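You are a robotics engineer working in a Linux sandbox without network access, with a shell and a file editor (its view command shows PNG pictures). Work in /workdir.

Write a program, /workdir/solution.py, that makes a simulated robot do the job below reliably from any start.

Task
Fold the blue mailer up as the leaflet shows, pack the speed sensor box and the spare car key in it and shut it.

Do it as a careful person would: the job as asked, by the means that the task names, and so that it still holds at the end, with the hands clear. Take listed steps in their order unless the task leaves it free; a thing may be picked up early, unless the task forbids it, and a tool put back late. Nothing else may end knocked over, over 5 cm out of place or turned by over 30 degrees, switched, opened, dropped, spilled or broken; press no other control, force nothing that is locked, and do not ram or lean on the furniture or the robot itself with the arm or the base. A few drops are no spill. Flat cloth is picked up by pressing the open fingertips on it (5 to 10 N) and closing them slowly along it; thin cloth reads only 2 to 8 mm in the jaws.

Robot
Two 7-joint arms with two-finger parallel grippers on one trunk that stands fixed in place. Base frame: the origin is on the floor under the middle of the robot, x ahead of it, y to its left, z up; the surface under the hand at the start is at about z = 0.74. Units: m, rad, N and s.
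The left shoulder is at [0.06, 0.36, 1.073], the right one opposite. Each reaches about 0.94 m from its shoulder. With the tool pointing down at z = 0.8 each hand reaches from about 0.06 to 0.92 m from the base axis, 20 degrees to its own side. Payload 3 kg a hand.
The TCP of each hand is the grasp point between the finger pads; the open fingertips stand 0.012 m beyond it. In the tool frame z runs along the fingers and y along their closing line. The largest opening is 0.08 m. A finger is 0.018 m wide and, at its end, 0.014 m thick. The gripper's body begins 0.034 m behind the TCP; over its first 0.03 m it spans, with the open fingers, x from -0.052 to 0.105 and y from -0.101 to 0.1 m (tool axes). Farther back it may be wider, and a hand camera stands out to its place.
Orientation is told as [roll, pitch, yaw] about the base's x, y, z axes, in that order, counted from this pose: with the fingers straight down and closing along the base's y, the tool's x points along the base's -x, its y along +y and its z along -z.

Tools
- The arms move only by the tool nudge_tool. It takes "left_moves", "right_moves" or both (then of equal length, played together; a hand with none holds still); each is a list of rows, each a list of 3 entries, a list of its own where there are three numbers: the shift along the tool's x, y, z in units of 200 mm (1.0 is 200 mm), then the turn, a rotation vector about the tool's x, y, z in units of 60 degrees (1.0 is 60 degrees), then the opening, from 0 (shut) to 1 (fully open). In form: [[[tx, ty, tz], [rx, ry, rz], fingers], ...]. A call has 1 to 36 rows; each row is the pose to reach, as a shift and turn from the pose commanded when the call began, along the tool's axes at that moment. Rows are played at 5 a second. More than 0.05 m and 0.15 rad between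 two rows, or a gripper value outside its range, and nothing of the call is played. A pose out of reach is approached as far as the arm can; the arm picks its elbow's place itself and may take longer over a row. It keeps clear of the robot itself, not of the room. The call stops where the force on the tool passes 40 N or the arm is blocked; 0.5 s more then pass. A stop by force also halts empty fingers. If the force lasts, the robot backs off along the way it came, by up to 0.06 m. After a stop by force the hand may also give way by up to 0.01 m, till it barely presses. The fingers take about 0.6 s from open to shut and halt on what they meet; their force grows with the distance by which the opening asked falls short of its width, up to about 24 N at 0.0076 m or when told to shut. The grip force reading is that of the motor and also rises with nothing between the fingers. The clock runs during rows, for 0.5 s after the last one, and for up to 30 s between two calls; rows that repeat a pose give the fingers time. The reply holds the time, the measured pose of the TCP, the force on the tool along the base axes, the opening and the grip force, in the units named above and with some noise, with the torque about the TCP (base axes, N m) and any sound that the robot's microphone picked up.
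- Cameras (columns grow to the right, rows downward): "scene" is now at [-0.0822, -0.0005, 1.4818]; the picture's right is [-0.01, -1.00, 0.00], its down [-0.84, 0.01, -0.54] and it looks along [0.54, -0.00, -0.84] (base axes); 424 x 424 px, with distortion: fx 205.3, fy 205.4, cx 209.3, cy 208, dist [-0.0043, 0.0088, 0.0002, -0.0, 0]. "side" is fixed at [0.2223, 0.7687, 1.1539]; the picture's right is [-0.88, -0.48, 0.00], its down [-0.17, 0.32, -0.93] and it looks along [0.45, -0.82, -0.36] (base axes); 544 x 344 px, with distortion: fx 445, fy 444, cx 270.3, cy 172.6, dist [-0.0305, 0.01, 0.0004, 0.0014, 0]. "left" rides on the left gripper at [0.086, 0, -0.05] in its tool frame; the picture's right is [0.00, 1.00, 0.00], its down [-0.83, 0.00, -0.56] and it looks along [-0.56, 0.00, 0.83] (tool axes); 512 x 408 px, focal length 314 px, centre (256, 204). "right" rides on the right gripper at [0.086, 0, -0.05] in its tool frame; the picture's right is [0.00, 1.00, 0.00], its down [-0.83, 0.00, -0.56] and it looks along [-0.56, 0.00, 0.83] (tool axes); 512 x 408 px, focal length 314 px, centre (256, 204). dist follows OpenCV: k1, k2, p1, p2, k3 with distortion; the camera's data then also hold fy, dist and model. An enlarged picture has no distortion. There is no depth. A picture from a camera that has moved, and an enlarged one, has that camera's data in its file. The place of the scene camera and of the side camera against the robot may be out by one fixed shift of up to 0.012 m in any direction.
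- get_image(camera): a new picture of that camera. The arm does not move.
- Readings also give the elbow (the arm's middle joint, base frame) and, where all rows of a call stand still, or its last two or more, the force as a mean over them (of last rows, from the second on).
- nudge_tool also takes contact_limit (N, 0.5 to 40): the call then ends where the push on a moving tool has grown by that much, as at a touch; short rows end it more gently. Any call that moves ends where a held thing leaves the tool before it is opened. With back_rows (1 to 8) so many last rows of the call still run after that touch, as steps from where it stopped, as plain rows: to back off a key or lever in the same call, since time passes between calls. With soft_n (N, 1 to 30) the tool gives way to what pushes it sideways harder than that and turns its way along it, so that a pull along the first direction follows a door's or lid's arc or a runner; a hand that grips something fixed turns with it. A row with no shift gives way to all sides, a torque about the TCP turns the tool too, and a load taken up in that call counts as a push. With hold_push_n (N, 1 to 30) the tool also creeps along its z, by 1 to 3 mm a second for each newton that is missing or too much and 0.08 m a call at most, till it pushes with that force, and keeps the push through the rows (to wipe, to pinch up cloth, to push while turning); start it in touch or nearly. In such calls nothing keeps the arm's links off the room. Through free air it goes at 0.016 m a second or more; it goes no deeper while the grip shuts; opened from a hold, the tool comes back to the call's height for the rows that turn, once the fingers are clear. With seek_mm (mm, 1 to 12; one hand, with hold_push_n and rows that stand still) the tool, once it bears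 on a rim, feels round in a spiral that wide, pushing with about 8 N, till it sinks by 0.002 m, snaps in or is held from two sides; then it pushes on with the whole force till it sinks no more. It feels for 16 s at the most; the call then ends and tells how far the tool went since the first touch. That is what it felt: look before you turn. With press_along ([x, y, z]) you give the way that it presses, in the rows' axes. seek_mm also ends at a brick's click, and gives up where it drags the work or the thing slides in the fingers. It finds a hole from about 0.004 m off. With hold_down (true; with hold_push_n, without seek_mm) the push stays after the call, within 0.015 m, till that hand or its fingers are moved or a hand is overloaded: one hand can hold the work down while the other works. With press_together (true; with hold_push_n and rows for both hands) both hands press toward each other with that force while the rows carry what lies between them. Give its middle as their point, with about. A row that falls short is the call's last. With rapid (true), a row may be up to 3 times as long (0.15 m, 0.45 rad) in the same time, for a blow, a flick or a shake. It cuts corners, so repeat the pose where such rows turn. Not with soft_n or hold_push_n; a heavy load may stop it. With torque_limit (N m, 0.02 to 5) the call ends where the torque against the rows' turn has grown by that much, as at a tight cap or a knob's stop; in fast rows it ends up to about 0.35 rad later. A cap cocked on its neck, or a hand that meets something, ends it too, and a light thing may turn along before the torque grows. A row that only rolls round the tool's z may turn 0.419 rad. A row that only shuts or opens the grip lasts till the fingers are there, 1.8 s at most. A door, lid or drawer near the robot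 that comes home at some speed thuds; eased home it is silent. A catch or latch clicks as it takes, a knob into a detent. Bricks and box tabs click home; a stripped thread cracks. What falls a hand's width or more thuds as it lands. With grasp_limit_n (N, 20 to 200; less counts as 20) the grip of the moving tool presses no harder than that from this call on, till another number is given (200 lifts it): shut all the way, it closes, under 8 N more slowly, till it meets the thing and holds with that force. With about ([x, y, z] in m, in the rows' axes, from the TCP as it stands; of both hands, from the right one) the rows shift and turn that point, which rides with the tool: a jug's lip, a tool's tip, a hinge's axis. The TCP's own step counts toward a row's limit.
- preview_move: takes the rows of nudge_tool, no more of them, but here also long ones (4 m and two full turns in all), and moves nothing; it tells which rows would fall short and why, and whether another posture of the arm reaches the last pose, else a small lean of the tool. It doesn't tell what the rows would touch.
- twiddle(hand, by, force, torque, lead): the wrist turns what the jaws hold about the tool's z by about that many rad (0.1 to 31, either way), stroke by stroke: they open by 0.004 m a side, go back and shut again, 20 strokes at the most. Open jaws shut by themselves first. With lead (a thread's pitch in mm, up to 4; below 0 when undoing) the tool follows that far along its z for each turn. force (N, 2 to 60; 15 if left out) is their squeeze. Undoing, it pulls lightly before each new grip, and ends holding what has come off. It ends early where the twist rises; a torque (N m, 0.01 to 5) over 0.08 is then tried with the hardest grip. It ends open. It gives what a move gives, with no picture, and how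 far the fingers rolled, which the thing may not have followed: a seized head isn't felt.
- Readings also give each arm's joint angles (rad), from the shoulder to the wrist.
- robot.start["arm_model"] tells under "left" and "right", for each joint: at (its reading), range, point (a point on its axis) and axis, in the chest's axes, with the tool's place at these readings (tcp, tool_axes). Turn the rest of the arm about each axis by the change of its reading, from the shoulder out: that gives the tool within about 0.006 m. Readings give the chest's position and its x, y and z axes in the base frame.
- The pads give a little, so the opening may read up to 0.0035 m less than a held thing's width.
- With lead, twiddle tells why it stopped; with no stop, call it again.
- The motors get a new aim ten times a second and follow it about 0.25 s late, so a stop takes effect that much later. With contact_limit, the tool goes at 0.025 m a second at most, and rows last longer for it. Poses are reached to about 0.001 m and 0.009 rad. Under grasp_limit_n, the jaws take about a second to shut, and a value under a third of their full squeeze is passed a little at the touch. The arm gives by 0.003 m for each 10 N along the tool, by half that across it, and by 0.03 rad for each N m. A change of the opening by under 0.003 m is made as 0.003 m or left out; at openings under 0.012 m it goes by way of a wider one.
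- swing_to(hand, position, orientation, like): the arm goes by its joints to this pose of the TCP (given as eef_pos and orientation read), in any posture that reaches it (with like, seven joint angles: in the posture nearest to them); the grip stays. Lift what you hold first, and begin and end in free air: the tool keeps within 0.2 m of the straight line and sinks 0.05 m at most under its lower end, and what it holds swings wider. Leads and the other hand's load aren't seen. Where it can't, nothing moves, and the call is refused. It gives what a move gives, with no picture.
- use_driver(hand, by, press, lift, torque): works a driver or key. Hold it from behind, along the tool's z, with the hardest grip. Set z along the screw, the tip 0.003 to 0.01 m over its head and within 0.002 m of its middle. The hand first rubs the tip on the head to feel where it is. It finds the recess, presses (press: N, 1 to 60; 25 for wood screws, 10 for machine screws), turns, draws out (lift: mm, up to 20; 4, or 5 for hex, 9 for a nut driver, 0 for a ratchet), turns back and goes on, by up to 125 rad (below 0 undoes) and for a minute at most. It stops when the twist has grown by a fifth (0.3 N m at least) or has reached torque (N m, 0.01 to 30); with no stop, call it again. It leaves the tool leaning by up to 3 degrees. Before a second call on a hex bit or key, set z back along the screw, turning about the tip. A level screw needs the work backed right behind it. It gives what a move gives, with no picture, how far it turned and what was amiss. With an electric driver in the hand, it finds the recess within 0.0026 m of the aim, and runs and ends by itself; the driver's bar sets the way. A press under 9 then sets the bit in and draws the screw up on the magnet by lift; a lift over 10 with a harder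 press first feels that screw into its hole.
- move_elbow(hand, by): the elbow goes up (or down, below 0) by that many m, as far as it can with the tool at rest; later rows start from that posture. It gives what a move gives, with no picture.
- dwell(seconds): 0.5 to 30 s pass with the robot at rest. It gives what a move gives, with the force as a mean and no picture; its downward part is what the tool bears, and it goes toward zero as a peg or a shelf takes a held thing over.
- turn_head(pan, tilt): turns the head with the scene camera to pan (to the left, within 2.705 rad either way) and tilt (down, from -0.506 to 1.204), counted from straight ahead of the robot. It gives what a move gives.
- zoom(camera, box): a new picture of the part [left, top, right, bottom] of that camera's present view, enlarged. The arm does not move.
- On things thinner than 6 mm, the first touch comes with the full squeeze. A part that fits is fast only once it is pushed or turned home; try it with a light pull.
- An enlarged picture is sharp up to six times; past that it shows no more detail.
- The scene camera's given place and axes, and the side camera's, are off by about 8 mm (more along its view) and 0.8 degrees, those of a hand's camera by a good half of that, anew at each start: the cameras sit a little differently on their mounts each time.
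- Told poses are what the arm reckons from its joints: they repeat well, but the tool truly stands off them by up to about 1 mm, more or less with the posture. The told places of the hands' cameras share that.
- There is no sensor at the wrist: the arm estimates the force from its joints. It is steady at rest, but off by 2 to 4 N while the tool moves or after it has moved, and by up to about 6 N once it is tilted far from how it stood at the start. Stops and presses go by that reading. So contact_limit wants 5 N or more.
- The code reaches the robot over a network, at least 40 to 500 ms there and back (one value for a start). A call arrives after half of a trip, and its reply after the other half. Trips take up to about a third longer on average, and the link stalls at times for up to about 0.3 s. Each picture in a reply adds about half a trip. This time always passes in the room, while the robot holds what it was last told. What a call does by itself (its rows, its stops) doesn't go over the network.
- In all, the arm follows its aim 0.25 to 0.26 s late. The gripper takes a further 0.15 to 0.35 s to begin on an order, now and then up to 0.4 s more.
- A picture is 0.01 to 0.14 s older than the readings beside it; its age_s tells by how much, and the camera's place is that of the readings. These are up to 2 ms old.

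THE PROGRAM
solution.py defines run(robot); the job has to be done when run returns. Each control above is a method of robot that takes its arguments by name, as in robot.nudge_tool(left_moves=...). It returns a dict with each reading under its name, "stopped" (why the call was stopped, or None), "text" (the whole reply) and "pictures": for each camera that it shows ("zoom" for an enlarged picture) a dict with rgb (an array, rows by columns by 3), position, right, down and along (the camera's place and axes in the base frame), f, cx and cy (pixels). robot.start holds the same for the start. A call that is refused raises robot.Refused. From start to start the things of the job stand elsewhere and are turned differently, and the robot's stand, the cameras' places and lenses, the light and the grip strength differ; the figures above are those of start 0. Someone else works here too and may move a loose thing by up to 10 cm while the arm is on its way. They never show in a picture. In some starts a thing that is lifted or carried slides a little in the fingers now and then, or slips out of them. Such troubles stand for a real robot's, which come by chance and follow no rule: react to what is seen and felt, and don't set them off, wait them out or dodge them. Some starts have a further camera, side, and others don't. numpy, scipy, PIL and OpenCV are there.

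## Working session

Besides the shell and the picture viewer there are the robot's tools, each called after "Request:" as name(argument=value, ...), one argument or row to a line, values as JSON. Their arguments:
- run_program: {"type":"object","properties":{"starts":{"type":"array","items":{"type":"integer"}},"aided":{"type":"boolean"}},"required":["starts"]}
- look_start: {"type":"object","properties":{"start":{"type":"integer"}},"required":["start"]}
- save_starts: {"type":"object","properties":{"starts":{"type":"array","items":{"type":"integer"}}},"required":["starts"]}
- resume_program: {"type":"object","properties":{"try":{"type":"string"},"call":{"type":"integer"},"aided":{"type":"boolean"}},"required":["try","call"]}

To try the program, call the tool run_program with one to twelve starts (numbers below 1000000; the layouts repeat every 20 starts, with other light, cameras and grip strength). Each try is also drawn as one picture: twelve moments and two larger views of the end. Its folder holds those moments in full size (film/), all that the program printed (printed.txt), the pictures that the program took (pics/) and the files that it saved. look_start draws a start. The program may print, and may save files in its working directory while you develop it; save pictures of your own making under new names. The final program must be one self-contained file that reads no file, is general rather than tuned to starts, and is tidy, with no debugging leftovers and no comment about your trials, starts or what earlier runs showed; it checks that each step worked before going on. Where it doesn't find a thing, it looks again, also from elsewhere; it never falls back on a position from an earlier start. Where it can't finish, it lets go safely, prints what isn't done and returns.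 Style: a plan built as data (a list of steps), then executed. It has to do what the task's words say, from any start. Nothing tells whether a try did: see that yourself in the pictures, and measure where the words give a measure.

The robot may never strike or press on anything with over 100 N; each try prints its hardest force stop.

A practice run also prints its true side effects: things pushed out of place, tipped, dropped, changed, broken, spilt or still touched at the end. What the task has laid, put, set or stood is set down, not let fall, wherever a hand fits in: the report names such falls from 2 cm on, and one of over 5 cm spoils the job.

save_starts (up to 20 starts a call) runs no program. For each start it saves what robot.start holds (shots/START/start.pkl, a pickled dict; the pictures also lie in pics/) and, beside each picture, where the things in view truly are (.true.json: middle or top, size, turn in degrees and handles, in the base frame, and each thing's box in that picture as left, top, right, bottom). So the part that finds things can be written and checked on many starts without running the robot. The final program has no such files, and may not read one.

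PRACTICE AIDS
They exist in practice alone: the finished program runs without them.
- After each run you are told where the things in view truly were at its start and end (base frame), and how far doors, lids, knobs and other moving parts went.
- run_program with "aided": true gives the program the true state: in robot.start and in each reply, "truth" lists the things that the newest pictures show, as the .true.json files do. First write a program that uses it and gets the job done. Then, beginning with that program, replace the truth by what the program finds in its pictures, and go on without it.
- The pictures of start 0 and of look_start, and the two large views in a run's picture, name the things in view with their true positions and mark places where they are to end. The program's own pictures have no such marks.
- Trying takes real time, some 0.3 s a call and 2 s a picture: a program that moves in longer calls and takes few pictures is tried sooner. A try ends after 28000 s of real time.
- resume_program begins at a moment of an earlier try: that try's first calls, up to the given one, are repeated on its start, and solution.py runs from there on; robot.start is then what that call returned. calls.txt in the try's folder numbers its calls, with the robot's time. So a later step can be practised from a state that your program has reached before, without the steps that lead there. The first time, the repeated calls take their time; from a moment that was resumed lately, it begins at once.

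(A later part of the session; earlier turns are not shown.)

```bash
cd /workdir && wc -l src/*.py dev/*.py && cat src/core.py
```

```text
  186 src/core.py
   75 src/model.py
  272 src/steps.py
   22 dev/chk.py
   19 dev/e1.py
   26 dev/e2.py
   17 dev/e3.py
   35 dev/e4.py
  114 dev/geo.py
   71 dev/harness.py
  124 dev/lib0.py
    8 dev/mk.py
   13 dev/mont.py
   11 dev/ortho_all.py
   12 dev/vdata.py
   47 dev/x1.py
    6 dev/x10.py
   22 dev/x11.py
    6 dev/x12.py
    5 dev/x13.py
    4 dev/x14.py
   15 dev/x2.py
   14 dev/x3.py
   17 dev/x4.py
   15 dev/x5.py
   22 dev/x6.py
   18 dev/x7.py
   10 dev/x8.py
   13 dev/x9.py
 1219 total
import re

import cv2
import numpy as np
from scipy.optimize import least_squares
from scipy.spatial.transform import Rotation

# Lengths are in mm and angles in degrees; heights count from the table top.
TABLE = np.array([0.0, 0.0, 740.0])
TIP = np.array([0.0, 0.0, 12.5])          # fingertips, in the tool frame
DOWN = np.diag([-1.0, 1.0, -1.0])         # tool axes with the fingers straight down
X, Y, Z = np.eye(3)
HAND = {1: "left", -1: "right"}
STIFFNESS = 3.0                           # N per mm along the tool


class Trouble(Exception):
    """A step did not go as planned."""


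def vec(*values):
    return np.array(values, float)


def turn(axis, degrees):
    return Rotation.from_rotvec(np.radians(degrees) * np.asarray(axis, float)).as_matrix()


def sin(degrees):
    return np.sin(np.radians(degrees))


def cos(degrees):
    return np.cos(np.radians(degrees))


def wrap(degrees, period=360.0):
    return (degrees + period / 2) % period - period / 2


def span(first, last, step):
    return np.linspace(first, last, int(np.ceil(abs(last - first) / step)) + 1)


# ---------------------------------------------------------------- hand poses
# A pose is [x, y, z, lean x, lean y, yaw, opening]: the point between the
# fingertips, the way the wrist leans, the turn about the tool and the jaw gap.

def axes(p):
    return turn((-p[4], p[3], 0), 1) @ turn(Z, p[5]) @ DOWN


def pose(x, y, z, lean=(0, 0), yaw=0, gap=0, point=(0, 0, 0)):
    """The pose that puts a point of the hand (tool axes, from the tips) at x, y, z."""
    p = vec(x, y, z, *lean, yaw, gap)
    p[:3] -= axes(p) @ vec(*point)
    return p


def pose_of(tips, frame, near_yaw, gap):
    up = -frame[:, 2]
    lean = up[:2] / max(np.hypot(*up[:2]), 1e-9) * np.degrees(np.arccos(np.clip(up[2], -1, 1)))
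    level = turn((lean[1], -lean[0], 0), 1) @ frame @ DOWN
    yaw = near_yaw + wrap(np.degrees(np.arctan2(level[1, 0], level[0, 0])) - near_yaw)
    return vec(*tips, *lean, yaw, gap)


def swung(p, axis, degrees, pivot):
    """A pose turned about an axis through pivot."""
    spin = turn(axis, degrees)
    return pose_of(vec(*pivot) + spin @ (p[:3] - pivot), spin @ axes(p), p[5], p[6])


def shifted(p, x=0, y=0, z=0, back=0, gap=None):
    q = p + vec(x, y, z, 0, 0, 0, 0)
    q[:3] -= back * axes(p)[:, 2]
    q[6] = p[6] if gap is None else gap
    return q


def placed(site, p, side=1):
    """A pose given in the frame at site (x, y, heading), mirrored for side -1."""
    p = p * vec(1, side, 1, 1, side, side, 1)
    spin = turn(Z, site[2])[:2, :2]
    return vec(*(site[:2] + spin @ p[:2]), p[2], *(spin @ p[3:5]), p[5] + site[2], p[6])


class Rig:
    """Both arms, driven through poses; hands are named by their side, 1 or -1."""

    def __init__(self, robot):
        self.robot = robot
        self.reading = robot.start
        self.aim = {side: self.measured(side, 0) for side in HAND}

    def tool(self, side):
        """Measured axes and TCP of a hand."""
        name = HAND[side]
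        spin = Rotation.from_euler("xyz", self.reading[name + "_orientation"]).as_matrix()
        return spin @ DOWN, 1000 * vec(*self.reading[name + "_eef_pos"]) - TABLE

    def measured(self, side, near_yaw):
        frame, tcp = self.tool(side)
        return pose_of(tcp + frame @ TIP, frame, near_yaw, self.gap(side))

    def gap(self, side):
        return 1000 * self.reading[HAND[side] + "_opening"]

    def force(self, side):
        name = HAND[side]
        return vec(*self.reading.get(name + "_mean force", self.reading[name + "_contact_force"]))

    def lag(self, side):
        """How far the hand stands from its aim."""
        return self.measured(side, self.aim[side][5])[:3] - self.aim[side][:3]

    def settle(self, side):
        """Takes the measured pose of a free hand as its aim."""
        self.aim[side][:6] = self.measured(side, self.aim[side][5])[:6]

    def rows(self, side, poses, speed):
        rows, last = [], self.aim[side]
        for p in poses:
            shift = np.linalg.norm(shifted(p, back=TIP[2])[:3] - shifted(last, back=TIP[2])[:3])
            swing = np.linalg.norm(p[3:5] - last[3:5]) + abs(p[5] - last[5])
            count = max(1, int(np.ceil(max(shift / (speed / 5), swing / 8.2) - 1e-6)))
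            rows += [last + (p - last) * (i + 1) / count for i in range(count)]
            last = p
        return rows

    def play(self, paths, carrying=False, **options):
        """Plays rows for one or both hands; tells whether they ran to their end."""
        length = max(map(len, paths.values()))
        paths = {side: rows + rows[-1:] * (length - len(rows)) for side, rows in paths.items()}
        while length := len(next(iter(paths.values()))):
            count = min(length, 36)
            while any(abs(rows[count - 1][3:6] - self.aim[side][3:6]).sum() > 170 for side, rows in paths.items()):
                count -= 1
            moves = {HAND[side] + "_moves": [self.row(side, p) for p in rows[:count]] for side, rows in paths.items()}
            self.reading = self.robot.nudge_tool(**moves, **options)
            stop = self.reading["stopped"] or next(
                (line for line in self.reading["text"].splitlines() if "out of reach" in line), None)
            if stop:
                count = min(count, int((re.findall(r"row (\d+)", stop) or [count])[0]))
            for side, rows in paths.items():
                self.aim[side] = rows[count - 1].copy()
                if stop:
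                    self.settle(side)
            if not stop:
                paths = {side: rows[count:] for side, rows in paths.items()}
            elif "left the tool" in stop and not carrying:
                paths = {side: [self.aim[side] + (rows[count - 1] - self.aim[side]) * share for share in (1 / 3, 2 / 3, 1)]
                         + rows[count:] for side, rows in paths.items()}
            elif "contact_limit" in options and "out of reach" not in stop:
                return False
            else:
                raise Trouble(stop)
        return True

    def row(self, side, p):
        start, frame = shifted(self.aim[side], back=TIP[2])[:3], axes(self.aim[side])
        return [((shifted(p, back=TIP[2])[:3] - start) @ frame / 200).tolist(),
                (Rotation.from_matrix(frame.T @ axes(p)).as_rotvec(degrees=True) / 60).tolist(),
                float(np.clip(p[6] / 80, 0, 1))]

    def move(self, side, *legs, **options):
        """Moves through legs: poses, each with the last speed (mm/s) named before it."""
        return self.play({side: self.route(side, legs)}, **options)

    def move_both(self, legs):
        self.play({side: self.route(side, own) for side, own in legs.items()})

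    def route(self, side, legs):
        rows, start, speed = [], self.aim[side], 220
        for leg in legs:
            if np.isscalar(leg):
                speed = leg
            else:
                rows += self.rows(side, [leg], speed)
                self.aim[side] = leg
        self.aim[side] = start
        return rows

    def wait(self, seconds):
        self.reading = self.robot.dwell(seconds=seconds)
```

```bash
cd /workdir && cat src/model.py && cat src/steps.py
```

```text
# ---------------------------------------------------------------- the mailer
# Its frame lies in the middle of the floor panel: u toward the lid, v to the left.
CARD = 3.0
HALF_DEPTH = 51.5


def rect(u0, u1, v0, v1):
    return [(u0, v0), (u1, v0), (u1, v1), (u0, v1)]


def mailer_panels():
    """For each panel of the flat blank: its parent, a point and the axis of its crease, its outline."""
    panels = {
        "floor": (None, None, None, rect(-51.5, 51.5, -88.2, 88.2)),
        "front": ("floor", (-51.5, 0), Y, rect(-113, -51.5, -84.7, 84.7)),
        "back": ("floor", (51.5, 0), -Y, rect(51.5, 112, -84.7, 84.7)),
        "lid": ("back", (112, 0), -Y, rect(112, 212, -77, 77)),
        "flap": ("lid", (212, 0), -Y, [(212, -73), (252, -73), (262, -69), (266, -59),
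                                       (266, 59), (262, 69), (252, 73), (212, 73)]),
    }
    ear = [(54, 84.7), (110.5, 84.7), (110.5, 107), (94.5, 131), (54, 131)]
    wing = [(114, 77), (120, 95), (135, 113), (158, 128), (188, 128), (207, 77)]
    for side, name in HAND.items():
        for part, parent, crease, outline in (
                ("front ear", "front", 84.7, [(-u, v) for u, v in ear]),
                ("back ear", "back", 84.7, ear),
                ("wing", "lid", 77, wing),
                ("outer", "floor", 88.2, rect(-52, 52, 88.2, 149.5)),
                ("top", name + " outer", 149.5, rect(-48, 48, 149.5, 156)),
                ("inner", name + " top", 156, rect(-47, 47, 156, 215.5))):
            panels[f"{name} {part}"] = (parent, (0, side * crease), side * X, [(u, side * v) for u, v in outline])
    return panels


PANELS = mailer_panels()


def panel_frames(folds):
    """Rotation and shift that take each panel from the flat blank to its folded place."""
    frames = {}
    for name, (parent, point, axis, _) in PANELS.items():
        if parent is None:
            frames[name] = np.eye(3), np.zeros(3)
            continue
        spin, pivot = turn(axis, folds.get(name, 0)), vec(*point, CARD / 2)
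        outer_spin, outer_shift = frames[parent]
        frames[name] = outer_spin @ spin, outer_shift + outer_spin @ (pivot - spin @ pivot)
    return frames


def touching(point, normal, lean=(0, 0), yaw=0, gap=0, finger=0):
    """The pose in which a fingertip (finger 1 or -1; 0 for both) touches a face at point."""
    way = axes(pose(0, 0, 0, lean, yaw)).T @ normal
    half_width = 7 if finger else 14 + gap / 2
    depth = 6 * abs(way[0]) + 3 * np.hypot(way[0], way[2]) + half_width * abs(way[1]) + 12 * max(way[2], 0)
    return pose(*(point + depth * normal), lean, yaw, gap, point=(0, finger * (gap / 2 + 7), -3))


def behind(folds, panel, u, v, **hand):
    """The pose in which a fingertip touches the outer face of a panel at u, v of the flat blank."""
    spin, shift = panel_frames(folds)[panel]
    return touching(spin @ vec(u, v, 0) + shift, -spin[:, 2], **hand)


def blend(first, last, share):
    share = np.clip(share, 0, 1)
    return vec(*first) * (1 - share) + vec(*last) * share



def on_front_wall(angle, gap, depth=20, v=-45, out=25):
    """The pose in which the right hand, leaning out to its side, has the front wall between its pads."""
    upright = pose(-HALF_DEPTH, v, 63 - depth, (0, -out), 90, gap)
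    return swung(upright, Y, angle - 90, (-HALF_DEPTH, 0, CARD / 2))

class Job:
    def __init__(self, robot):
        self.rig = Rig(robot)
        self.site = None
        self.folds = {}

    def look(self):
        self.rig.robot.get_image(camera="scene")
        self.site = true_site()
        self.folds = {LONG[k]: v for k, v in true_angles().items()}

    def own(self, side, legs):
        """Legs written for the left side of the mailer, for either side of it as it lies."""
        return [leg if np.isscalar(leg) else placed(self.site, leg, side) for leg in legs]

    def work(self, side, *legs, **options):
        return self.rig.move(side, *self.own(side, legs), **options)

    def help(self, side, *legs, **options):
        return self.rig.move(-side, *self.own(side, legs), **options)

    def both(self, side, work, help):
        self.rig.move_both({side: self.own(side, work), -side: self.own(side, help)})

    def hold(self, side, p, force):
        """The helping hand comes down on the card at pose p and leans on it."""
        self.help(side, shifted(p, z=25), 60, shifted(p, z=4), 7.5, shifted(p, z=-force / STIFFNESS))

    def release(self, hand, height=40):
        p = self.rig.aim[hand]
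        self.rig.move(hand, 40, shifted(p, z=12), 220, shifted(p, z=height))

    def raise_back(self):
        edge = self.edge - self.site[0]
        def fork(u, v, z):
            return pose(u, v, z, lean=(0, 50), gap=80, point=(0, 40, 0))
        def under(angle, r=187):
            off = 11 + 3 * cos(angle)
            return fork(HALF_DEPTH + r * cos(angle) + off * sin(angle), 56 - min(angle, 90) / 10, 1.5 + r * sin(angle) - off * cos(angle))
        tip = pose(-103, -40, 10, lean=(-10, 0))
        self.both(1, [fork(238, 130, 70), fork(238, 100, 25)], [shifted(tip, z=30), 60, tip])
        self.help(1, 15, shifted(tip, z=-8.5 - (edge + 103) * 0.19))
        self.work(1, 80, fork(238, 58, 25), fork(238, 56, 32))
        hold = touching(vec(-10, 0, CARD), Z, lean=(-25, 0), gap=80)
        self.help(1, 30, tip, 220, shifted(tip, z=40), shifted(hold, z=45))
        self.hold(1, hold, 18)
        self.work(1, 120, *map(under, span(14, 105, 8)))
        tell(self, 'back up', 1)
        self.work(1, 160, *map(under, span(105, 38, 10)), 220, shifted(under(38), y=100))
        self.release(-1, 50)

    def fold_front(self):
        def under(angle, r=48):
            return pose(-HALF_DEPTH - r * cos(angle) - 3 * sin(angle), 55, 1.5 + r * sin(angle) - 3 * cos(angle),
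                        lean=(-35, 0), gap=80, point=(-8, -47, -1))
        hold = touching(vec(5, -40, CARD), Z, lean=(12, 0), gap=70)
        self.both(1, [pose(0, 220, 140, gap=80), pose(-70, 170, 100, lean=(-15, 0), gap=80)], [shifted(hold, z=40)])
        self.hold(1, hold, 26)
        self.work(1, shifted(under(-12), x=-35, z=50), 100, shifted(under(-12), x=-30), under(-12),
                  50, *map(under, span(-12, 139, 8)))
        tell(self, 'front', 1)
        self.rig.wait(5)
        tell(self, 'front held', 1)
        self.work(1, 90, *map(under, span(139, 60, 10)), 220, shifted(under(60), x=-15, z=40), pose(-70, 180, 130, gap=80))
        self.release(-1, 75)

    def hold_strip(self, side):
        hold = touching(vec(0, -175, CARD), Z, lean=(0, -15), yaw=90, gap=70)
        self.help(side, shifted(hold, z=100))
        self.hold(side, hold, 25)

    def fold_back(self):
        def over(angle, r=200):
            return behind({"back": angle}, "back", HALF_DEPTH + r, 40, lean=(np.interp(angle, (95, 135), (0, 32)), 0))
        self.help(1, pose(-10, -160, 90, gap=70))
        self.hold_strip(1)
        rest = self.folds["back"]
        start = shifted(over(rest - 12), x=22)
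        self.work(1, pose(0, 150, 240), pose(start[0], 55, 240), start, 120, *map(over, span(rest, 140, 8)), over(137, 50))
        tell(self, 'back', 1)
        for a in (145,150,155,160):
            self.work(1, 20, over(a, 50))
            tell(self, 'back', 1)
        self.rig.wait(5)
        tell(self, 'back held', 1)
        self.work(1, 40, over(130, 50), 160, over(130), *map(over, span(130, 70, 8)), 220, shifted(over(70), z=55), pose(60, 200, 260))

    def fold_ears(self, side):
        def front(angle):
            ly, yaw, u, v = blend((20, 0, 75.5, 118.7), (35, -20, 85.5, 114.7), (angle - 60) / 60)
            return behind({**self.folds, "left front ear": angle}, "left front ear", -u, v, lean=(0, ly), yaw=yaw)
        def back(angle):
            lx, ly, yaw, u = blend((15, 39, 65, 87.5), (18, 75, 104, 89.5), (angle - 20) / 90)
            v = np.interp(angle, (90, 140), (118.7, 106.7))
            wall = self.folds["back"] - np.interp(angle, (0, 60), (0, 9))
            return behind({"back": wall, "left back ear": angle}, "left back ear", u, v, lean=(lx, ly), yaw=yaw, gap=80, finger=-1)
        self.work(side, shifted(front(-20), y=40, z=70), shifted(front(-20), z=45), front(-20), 60, *map(front, span(-20, 160, 10)))
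        self.rig.wait(5)
        self.work(side, 100, *map(front, span(160, 60, 15)), 220, shifted(front(60), y=40, z=40),
                  shifted(back(-35), y=50, z=20), 120, back(-35), 60, *map(back, span(-35, 160, 10)))
        self.rig.wait(5)
        self.work(side, 100, *map(back, span(160, 60, 15)), 220, shifted(back(60), y=60, z=40))

    def take_front(self, side):
        rest = self.folds["front"]
        self.help(side, shifted(on_front_wall(rest, 40), z=60), 120, on_front_wall(rest, 40), on_front_wall(rest, 0))

    def carry(self, side, site):
        lifted = shifted(on_front_wall(self.folds["front"] + 5, 0), z=2)
        self.help(side, 60, lifted)
        self.site = vec(*site)
        self.help(side, 80, lifted)

    def stand_front(self, side):
        self.help(side, 40, shifted(on_front_wall(88, 0), z=1), 7.5, shifted(on_front_wall(88, 0), z=-3))
        self.folds["front"] = 88

    def drop_front(self, side):
        self.help(side, 20, on_front_wall(85, 0), on_front_wall(85, 40), 220, shifted(on_front_wall(85, 40), z=70), pose(-60, -220, 190, yaw=45, gap=40))

    def raise_side(self, side):
        def under(angle):
            return behind({"left outer": angle}, "left inner", -20, 200, lean=(0, 50), gap=80, finger=1)
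        low = pose(-20, 200, 25, lean=(0, 50), gap=80, point=(0, 40, 0))
        level = on_front_wall(88, 0)
        self.both(side, [shifted(low, y=45, z=50), shifted(low, y=40)], [40, level, swung(level, X, 8, (0, -130, 0))])
        self.work(side, 100, low)
        self.help(side, 40, shifted(level, z=1), 7.5, shifted(level, z=-3))
        self.work(side, 100, *map(under, span(16, 90, 8)))
        tell(self, 'side up', side)
        self.work(side, 150, *map(under, span(90, 36, 12)), shifted(under(36), y=40))

    def roll_side(self, side):
        def chain(t):
            return {"left outer": min(t, 91), "left top": np.clip(t - 91, 0, 90), "left inner": np.clip(t - 181, 0, 89)}
        def roll(t):
            lean = np.interp(t, (181, 250), (22, 0))
            hand = dict(lean=(0, lean), finger=-1)
            shut = behind(chain(max(t, 181)), "left inner", -4, 196, **hand)
            return behind(chain(t), "left inner", -4, 196, gap=(92 - shut[1]) / cos(lean), **hand)
        self.work(side, shifted(roll(30), y=20, z=20), 100, roll(30))
        self.work(side, 60, *map(roll, span(30, 95, 10)))
        self.help(side, 20, shifted(on_front_wall(90, 0), z=-3))
        self.work(side, 60, *map(roll, span(95, 250, 10)))

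    def lock_side(self, side):
        def pinch(gap, z=23):
            return pose(-4, 90.5 - gap / 2, z, gap=gap)
        self.work(side, 30, pinch(20))
        for gap in (10, 10.4, 9.6, 10, 10.8, 9.2, 10):
            self.work(side, 30, pinch(16), pinch(16), *[pinch(gap)] * 4)
            text = self.rig.reading["text"]; g = self.rig.gap(side)
            self.work(side, 6, pinch(gap, 14))
            brief(self, 'pressed %.1f' % g, 'outer%s top%s inner%s' % (('L' if side > 0 else 'R',) * 3), side)
            clicked = "click" in text + self.rig.reading["text"]
            self.work(side, 15, pinch(gap))
            if clicked:
                break
        else:
            raise Trouble("the tab did not click into its slot")
        self.work(side, 30, pose(-4, 85, 23, gap=30), 120, pose(-4, 85, 90, gap=30), 220, pose(-20, 220, 170, gap=30))

    def stand_back(self, side):
        def over(angle):
            return behind({"back": angle}, "back", HALF_DEPTH + 200, 40)
        self.work(side, pose(20, 230, 200), pose(130, 150, 260), shifted(over(60), z=65), over(60),
                  80, *map(over, span(60, 91, 8)), 40, over(84), 220, shifted(over(84), x=10, z=50), pose(60, 200, 260),
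                  pose(20, 260, 130, lean=(0, 40), gap=80))

    def swap(self, side):
        """The hand on this side is freed for work; the other one takes the front wall."""
        self.help(side, pose(-40, -240, 190, yaw=45, gap=40))
        self.drop_front(-side)
        self.look()
        self.take_front(side)
        self.stand_front(side)

    def fold_wing(self, side):
        def stroke(angle):
            lx, ly, u = blend((23, 51, 172), (-43, 25, 176), (angle - 30) / 130)
            return behind({"back": 90, "left wing": angle}, "left wing", u, 117, lean=(lx, ly))
        self.work(side, pose(40, 240, 150, lean=(15, 40)), shifted(stroke(-20), x=8, y=60), shifted(stroke(-20), x=8),
                  60, *map(stroke, span(-10, 60, 10)))
        self.look(); brief(self, 'w60', 'lid flap wingL wingR', side)
        self.work(side, 60, *map(stroke, span(60, 168, 10)))
        self.look(); brief(self, 'w168', 'lid flap wingL wingR', side)
        self.rig.wait(5)
        self.work(side, 100, *map(stroke, span(168, 70, 12)), 220, shifted(stroke(70), y=70))

    def fold_flap(self, side):
        def stroke(angle):
            return behind({"back": 90, "lid": 5, "flap": angle}, "flap", 254, 30, lean=(20, 20))
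        self.work(side, shifted(stroke(-25), x=10, y=150, z=10), shifted(stroke(-25), x=10), 60, *map(stroke, span(-15, 105, 10)))
        self.look(); brief(self, 'f105', 'lid flap wingL wingR', side)
        self.rig.wait(5)
        self.work(side, 100, *map(stroke, span(105, 40, 12)), 220, shifted(stroke(40), z=30), shifted(stroke(40), y=120, z=30))

    def take_side(self, side):
        grip = pose(-18, -85, 44, lean=(-33, 0), gap=36)
        self.help(side, shifted(grip, y=-70, back=110), shifted(grip, back=60), 100, grip, shifted(grip, gap=0),
                  7.5, shifted(grip, z=-2, gap=0))

    def drop_side(self, side):
        grip = pose(-18, -85, 44, lean=(-33, 0), gap=36)
        self.help(side, shifted(grip, gap=0), grip, 120, shifted(grip, back=60), 220, pose(-60, -240, 190))

    def shut(self, side):
        tuck = [pose(u, -15, z, lean=(lean, 0), yaw=-90, gap=gap) for u, z, lean, gap in (
            (80, 230, 0, 70), (75, 201, 0, 70), (61, 191, 0, 70), (26, 166, 0, 70), (3, 139, -1, 65), (-14, 113, -4, 51),
            (-15, 97, -7, 47), (-19.5, 83, -8, 42), (-22.5, 74, -8, 39), (-28, 68.5, -2, 44), (-38, 68.5, 0, 64))]
        K = 'lid flap wingL wingR'
        def see(tag): self.rig.robot.get_image(camera="scene"); brief(self, tag, K, side)
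        for hand in HAND: self.rig.settle(hand)
        stop = touching(vec(54, -70, 42), X, lean=(22, -36), yaw=90)
        self.both(side, [pose(40, 160, 260, yaw=-90, gap=70), tuck[0]],
                  [pose(40, -220, 120, lean=(10, -30), yaw=90), shifted(stop, x=20, y=-70, z=10), shifted(stop, x=15), 40, stop])
        self.work(side, 80, tuck[1], 40, *tuck[2:5])
        for p in tuck[5:]:
            self.work(side, 30, p)
            see(str(p[2]))
        snap(self, 'a')
        for z in (-5, -10, -14):
            self.work(side, 7.5, shifted(tuck[-1], z=z))
            see('press')
        self.work(side, 40, shifted(tuck[-1], z=15), 220, shifted(tuck[-1], z=90), pose(0, 220, 200, yaw=-45, gap=70))
        self.help(side, 60, shifted(stop, x=15), 220, shifted(stop, x=20, y=-70, z=10), pose(0, -240, 200, yaw=45))
        see('free')

    def find(self, name):
        self.rig.robot.get_image(camera="scene")
        t = TRUTH[name]
        return vec(1e3 * t["centre"][0], 1e3 * t["centre"][1], t["yaw"])

    def pack_sensor(self, side):
        x, y, yaw = self.find("speed sensor box")
        yaw = wrap(yaw + 70, 180) - 70
        grip = pose(x - 38 * cos(yaw), y - 38 * sin(yaw), 8, yaw=yaw, gap=65)
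        self.rig.move(side, shifted(grip, z=150), shifted(grip, z=30), 60, grip, shifted(grip, gap=0), 80, shifted(grip, z=30, gap=0),
                      220, shifted(grip, z=170, gap=0), carrying=True)
        print('gap', self.rig.gap(side))
        held = pose(0, 38, -2, yaw=-90)
        spin = turn(Z, -26.5) @ turn(X, 31) @ turn(Y, -37)
        down = pose_of(vec(-2, -8, 46.5) + spin @ held[:3], spin @ axes(held), -120, 0)
        self.work(side, 150, shifted(down, x=-40, z=100), 100, shifted(down, x=-8, z=25), 20, shifted(down, z=5), 7.5, down, carrying=True)
        items(self, 'down', side); snap(self, 'a')
        self.work(side, shifted(down, gap=48), shifted(down, gap=48))
        items(self, 'open', side)
        self.work(side, 25, shifted(down, back=20, gap=48), 150, shifted(down, back=90, gap=48), 220, pose(-20, 230, 190, yaw=-60, gap=48))
        items(self, 'away', side); snap(self, 'b', 'scene')

    def tilt_back(self, side):
        level = on_front_wall(90, 0)
        self.help(side, shifted(shifted(level, gap=40), y=-60, z=110), shifted(level, z=60, gap=40), 120, shifted(level, gap=40), level)
        for angle in (20, 28, 36):
            self.help(side, 60, swung(level, Y, angle, (53, 0, 0)), carrying=True)
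            items(self, 'tilt %d' % angle, -side)
        self.help(side, 60, *[swung(level, Y, angle, (53, 0, 0)) for angle in span(36, 3, 8)], 10, level, carrying=True)
        self.help(side, shifted(level, gap=40), 220, shifted(level, z=70, gap=40), pose(-60, -220, 190, yaw=45, gap=40))
        items(self, 'level', -side)

    def pack_key(self, side):
        x, y, yaw = self.find("spare car key")
        grip = pose(x, y, 8, yaw=wrap(yaw + 90, 180), gap=80)
        self.rig.move(side, shifted(grip, z=150), shifted(grip, z=30), 60, grip, shifted(grip, gap=0), 80, shifted(grip, z=30, gap=0),
                      220, shifted(grip, z=150, gap=0), carrying=True)
        print('gap', self.rig.gap(side))
        down = pose(-22, 0, 20)
        self.work(side, 150, shifted(down, x=-10, z=110), 100, shifted(down, z=15), 15, down, carrying=True)
        items(self, 'down', side)
        self.work(side, shifted(down, gap=80), shifted(down, gap=80), 100, shifted(down, x=-10, z=80, gap=80), 220, pose(-20, 230, 190, gap=48))
        items(self, 'away', side); snap(self, 'c', 'scene')
```

```bash
cd /workdir && cat dev/harness.py dev/mk.py dev/vdata.py dev/chk.py dev/x14.py
```

```text
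# ---------------- dev harness
import pickle
RESUME=None
TRUTH={}
class Spy:
    def __init__(s,r): s.r=r; s.Refused=r.Refused; s.start=r.start; s.clock=r.start.get('clock',0); s.n=NCALL; s.note(r.start)
    def note(s,r):
        s.clock=r.get('clock',s.clock); t=r.get('truth')
        if t:
            for x in (t['things'] if isinstance(t,dict) else t): TRUTH[x['name'].replace('blue mailer ','')]=x
    def __getattr__(s,n):
        def f(**k):
            r=getattr(s.r,n)(**k); s.n+=1; s.note(r); return r
        return f
NCALL=0
NAMES={'front':'front wall','back':'back wall','lid':'lid','flap':'tuck flap'}
for _s,_n in(('L','left'),('R','right')):
    for _k,_v in dict(fear='front ear',bear='back ear',wing='lid wing',outer='outer wall',top='wall top',inner='inner wall').items(): NAMES[_k+_s]=_n+' '+_v
def true_angles(): return {k:TRUTH[v]['now'] for k,v in NAMES.items() if v in TRUTH}
def true_site():
    m=TRUTH['blue mailer']; return vec(1e3*m['centre'][0],1e3*m['centre'][1],wrap(m['yaw']+90))
def tell(job,tag,side=None):
    m=TRUTH['blue mailer']; r=job.rig
    s='%s t%.0f '%(tag,r.robot.clock)+' '.join('%s %.0f'%(k,v) for k,v in true_angles().items() if abs(v)>=1)+' | %.0f %.0f %.0f'%tuple(true_site())+(' z%.0f tilt%s'%(m['centre'][2]*1e3-741,m['tilt']) if m['tilt'] or m['centre'][2]>0.7425 else '')
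    for h in ([side] if side else []): s+=' | lag %s F %s'%(np.round(r.lag(h),1),np.round(r.force(h)))
    print(s)
def snap(job,name,cam='side',at=(0,0,50),rad=170):
    c=job.rig.robot.get_image(camera=cam)['pictures'][cam]
    P=(placed(job.site,pose(*at))[:3]+TABLE)/1e3; d=P-c['position']; z=d@c['along']; u=vec(c['cx']+c['f']*(d@c['right'])/z,c['cy']+c['f']*(d@c['down'])/z)
    H,W=c['rgb'].shape[:2]; r=min(rad/1e3*c['f']/z,H/2); rx=r*W/H; x0=np.clip(u[0]-rx,0,W-2*rx); y0=np.clip(u[1]-r,0,H-2*r)
    p=job.rig.robot.zoom(camera=cam,box=[int(b) for b in(x0,y0,x0+2*rx,y0+2*r)])['pictures']['zoom']
    cv2.imwrite(name+'.png',p['rgb'][:,:,::-1])
def run(robot):
    robot=Spy(robot); job=Job(robot); log={}
    if RESUME:
        st=pickle.loads(RESUME); job.rig.aim=st.pop('aim'); TRUTH.update({**st.pop('truth'),**TRUTH}); job.rig.reading={**st.pop('reading'),**{k:v for k,v in robot.start.items() if k!='pictures'}}; job.__dict__.update(st)
    def mark(name):
        log[name]=(robot.n,pickle.dumps(dict(aim=job.rig.aim,truth=TRUTH,reading={k:v for k,v in job.rig.reading.items() if k not in('pictures','truth','text','arm_model')},**{k:v for k,v in job.__dict__.items() if k not in('rig','eyes')})))
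        pickle.dump(log,open('state.pkl','wb'))
    job_mark[0]=mark
    try: test(job)
    except (Trouble,robot.Refused) as e:
        print('HALT',str(e)[:200])
        for h in HAND: tell(job,'halt',h)
        snap(job,'halt_scene','scene')
        try: snap(job,'halt_side')
        except robot.Refused: pass
    mark('end'); print('marks',{k:v[0] for k,v in log.items()})
job_mark=[None]
def mark(name): job_mark[0](name)
LONG={'front':'front','back':'back','lid':'lid','flap':'flap'}
for _s,_n in(('L','left'),('R','right')):
    for _k,_v in dict(fear='front ear',bear='back ear',wing='wing',outer='outer',top='top',inner='inner').items(): LONG[_k+_s]=_n+' '+_v
def steps(job,*plan):
    for p in plan:
        p=p if isinstance(p,tuple) else (p,); name=p[0]+''.join(map(str,p[1:])); mark(name)
        getattr(job,p[0])(*p[1:]); job.look(); tell(job,'== '+name)
def sounds(job):
    for l in job.rig.reading['text'].splitlines():
        if any(k in l.lower() for k in('sound','click','thud','heard','microph')): print('   ',l[:160])
def brief(job,tag,keys,side=None):
    a=true_angles(); r=job.rig
    print(tag,' '.join('%s %.0f'%(k,a[k]) for k in keys.split() if k in a),'| %.0f %.0f %.0f'%tuple(true_site()),'z%.0f t%s'%(TRUTH['blue mailer']['centre'][2]*1e3-741,TRUTH['blue mailer']['tilt']),*(['| lag %s F %s gap %.1f'%(np.round(r.lag(side),1),np.round(r.force(side)),r.gap(side))] if side else [])); sounds(job)
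LAY={(609, 64): 0, (597, 20): 1, (603, -74): 2, (593, 55): 3, (632, -71): 4, (570, -122): 5, (596, -39): 6, (559, -97): 7, (616, -66): 8, (644, -92): 9, (612, -110): 10, (661, 151): 11, (635, -64): 12, (565, 118): 13, (624, -86): 14, (587, -152): 15, (715, 102): 16, (588, 63): 17, (560, -96): 18, (532, 103): 19}
def items(job,tag,side=None):
    job.rig.robot.get_image(camera='scene'); m=true_site(); s=tag+' | %.0f %.0f %.0f t%s'%(*m,TRUTH['blue mailer']['tilt'])
    for n in('speed sensor box','spare car key'):
        t=TRUTH[n]; c=turn(Z,-m[2])@(1e3*vec(*t['centre'])-vec(m[0],m[1],740)); s+=' | %s %s yaw %.0f tilt %s'%(n[:5],np.round(c),wrap(t['yaw']-m[2]-90,180),t['tilt'])
    if side: s+=' | lag %s F %s gap %.1f'%(np.round(job.rig.lag(side),1),np.round(job.rig.force(side)),job.rig.gap(side))
    print(s); sounds(job)
"""mk.py exp.py [run mark]: builds solution.py = src parts + harness + experiment"""
import sys,pickle,glob,os
s=''.join(open('/workdir/src/%s.py'%n).read() for n in('core','model','vision','steps') if os.path.exists('/workdir/src/%s.py'%n))+open('/workdir/dev/harness.py').read()
if len(sys.argv)>2:
    d=glob.glob('/workdir/runs/%s*'%(sys.argv[2] if '_' in sys.argv[2] else '%03d_'%int(sys.argv[2])))[0]
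    n,blob=pickle.load(open(d+'/state.pkl','rb'))[sys.argv[3]]; print('resume',os.path.basename(d),'call',n)
    s=s.replace('RESUME=None','RESUME=%r'%blob).replace('NCALL=0','NCALL=%d'%n)
open('/workdir/solution.py','w').write(s+open(sys.argv[1]).read())
import json,glob,pickle,numpy as np,cv2
def start_pic(s,cam='scene'):
    d=pickle.load(open(f'/workdir/shots/{s}/start.pkl','rb')); p=dict(d['pictures'][cam]); T={}
    for f in glob.glob(f'/workdir/shots/{s}/pics/*.true.json'):
        for t in json.load(open(f))['things']: T[t['name']]=t
    if p.get('dist') is not None:
        K=np.array([[p['f'],0,p['cx']-.5],[0,p['fy'],p['cy']-.5],[0,0,1]]); K2=K.copy(); K2[1,1]=p['f']
        p['rgb']=cv2.undistort(p['rgb'],K,np.array(p['dist'],float),None,K2); p.pop('dist'); p.pop('fy')
    return p,T
def run_pic(path):
    p=json.load(open(path.replace('.png','.json'))); p['rgb']=cv2.imread(path)[:,:,::-1].copy(); return p
def tsite(t,d=0): return np.array([1e3*t['centre'][0],1e3*t['centre'][1],t['yaw']+d])
import sys; sys.path[:0]=['/workdir/dev']
import geo, numpy as np
from geo import sheet
exec(open('/workdir/src/core.py').read()+open('/workdir/src/model.py').read())
SH={'front':'front','back':'back','lid':'lid','flap':'flap'}
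for _s,_n in(('L','left'),('R','right')):
    for _k,_v in dict(fear='front ear',bear='back ear',wing='wing',outer='outer',top='top',inner='inner').items(): SH[_n+' '+_v]=_k+_s
LG={v:k for k,v in SH.items()}
def F(**k): return {LG[a]:b for a,b in k.items()}
def S(f): return {SH[k]:v for k,v in f.items()}
def G(p): return (shifted(p,back=12.5)[:3],axes(p),p[6])
def hands(a=None,b=None): return {k:G(p) for k,p in(('a',a),('b',b)) if p is not None}
def sweep(seq,lim=15,tag=''): geo.sweep([(l,S(f),hands(*h)) for l,f,*h in seq],lim,tag)
def draw(f,a=None,b=None,**k): return geo.draw(S(f),hands(a,b),**k)
def gaps(f,a=None,b=None,lim=15): return geo.gaps(S(f),hands(a,b),lim)
BOX=dict(front=90,back=90,fearL=90,fearR=90,bearL=90,bearR=90,outerL=90,outerR=90,topL=90,topR=90,innerL=90,innerR=90)
def worst(seq,skip=lambda a,b:False,lim=25):
    w=(lim,None)
    for l,f,*h in seq:
        for (a,b),d in gaps(f,*h,lim=lim).items():
            if not skip(a,b) and d<w[0]: w=(round(d,1),a,b,l)
    return w
def test(job):
    rig=job.rig; job.look()
    steps(job,('drop_front',1)); rig.settle(-1)
    steps(job,('pack_sensor',1),('tilt_back',1),('pack_key',-1))
```

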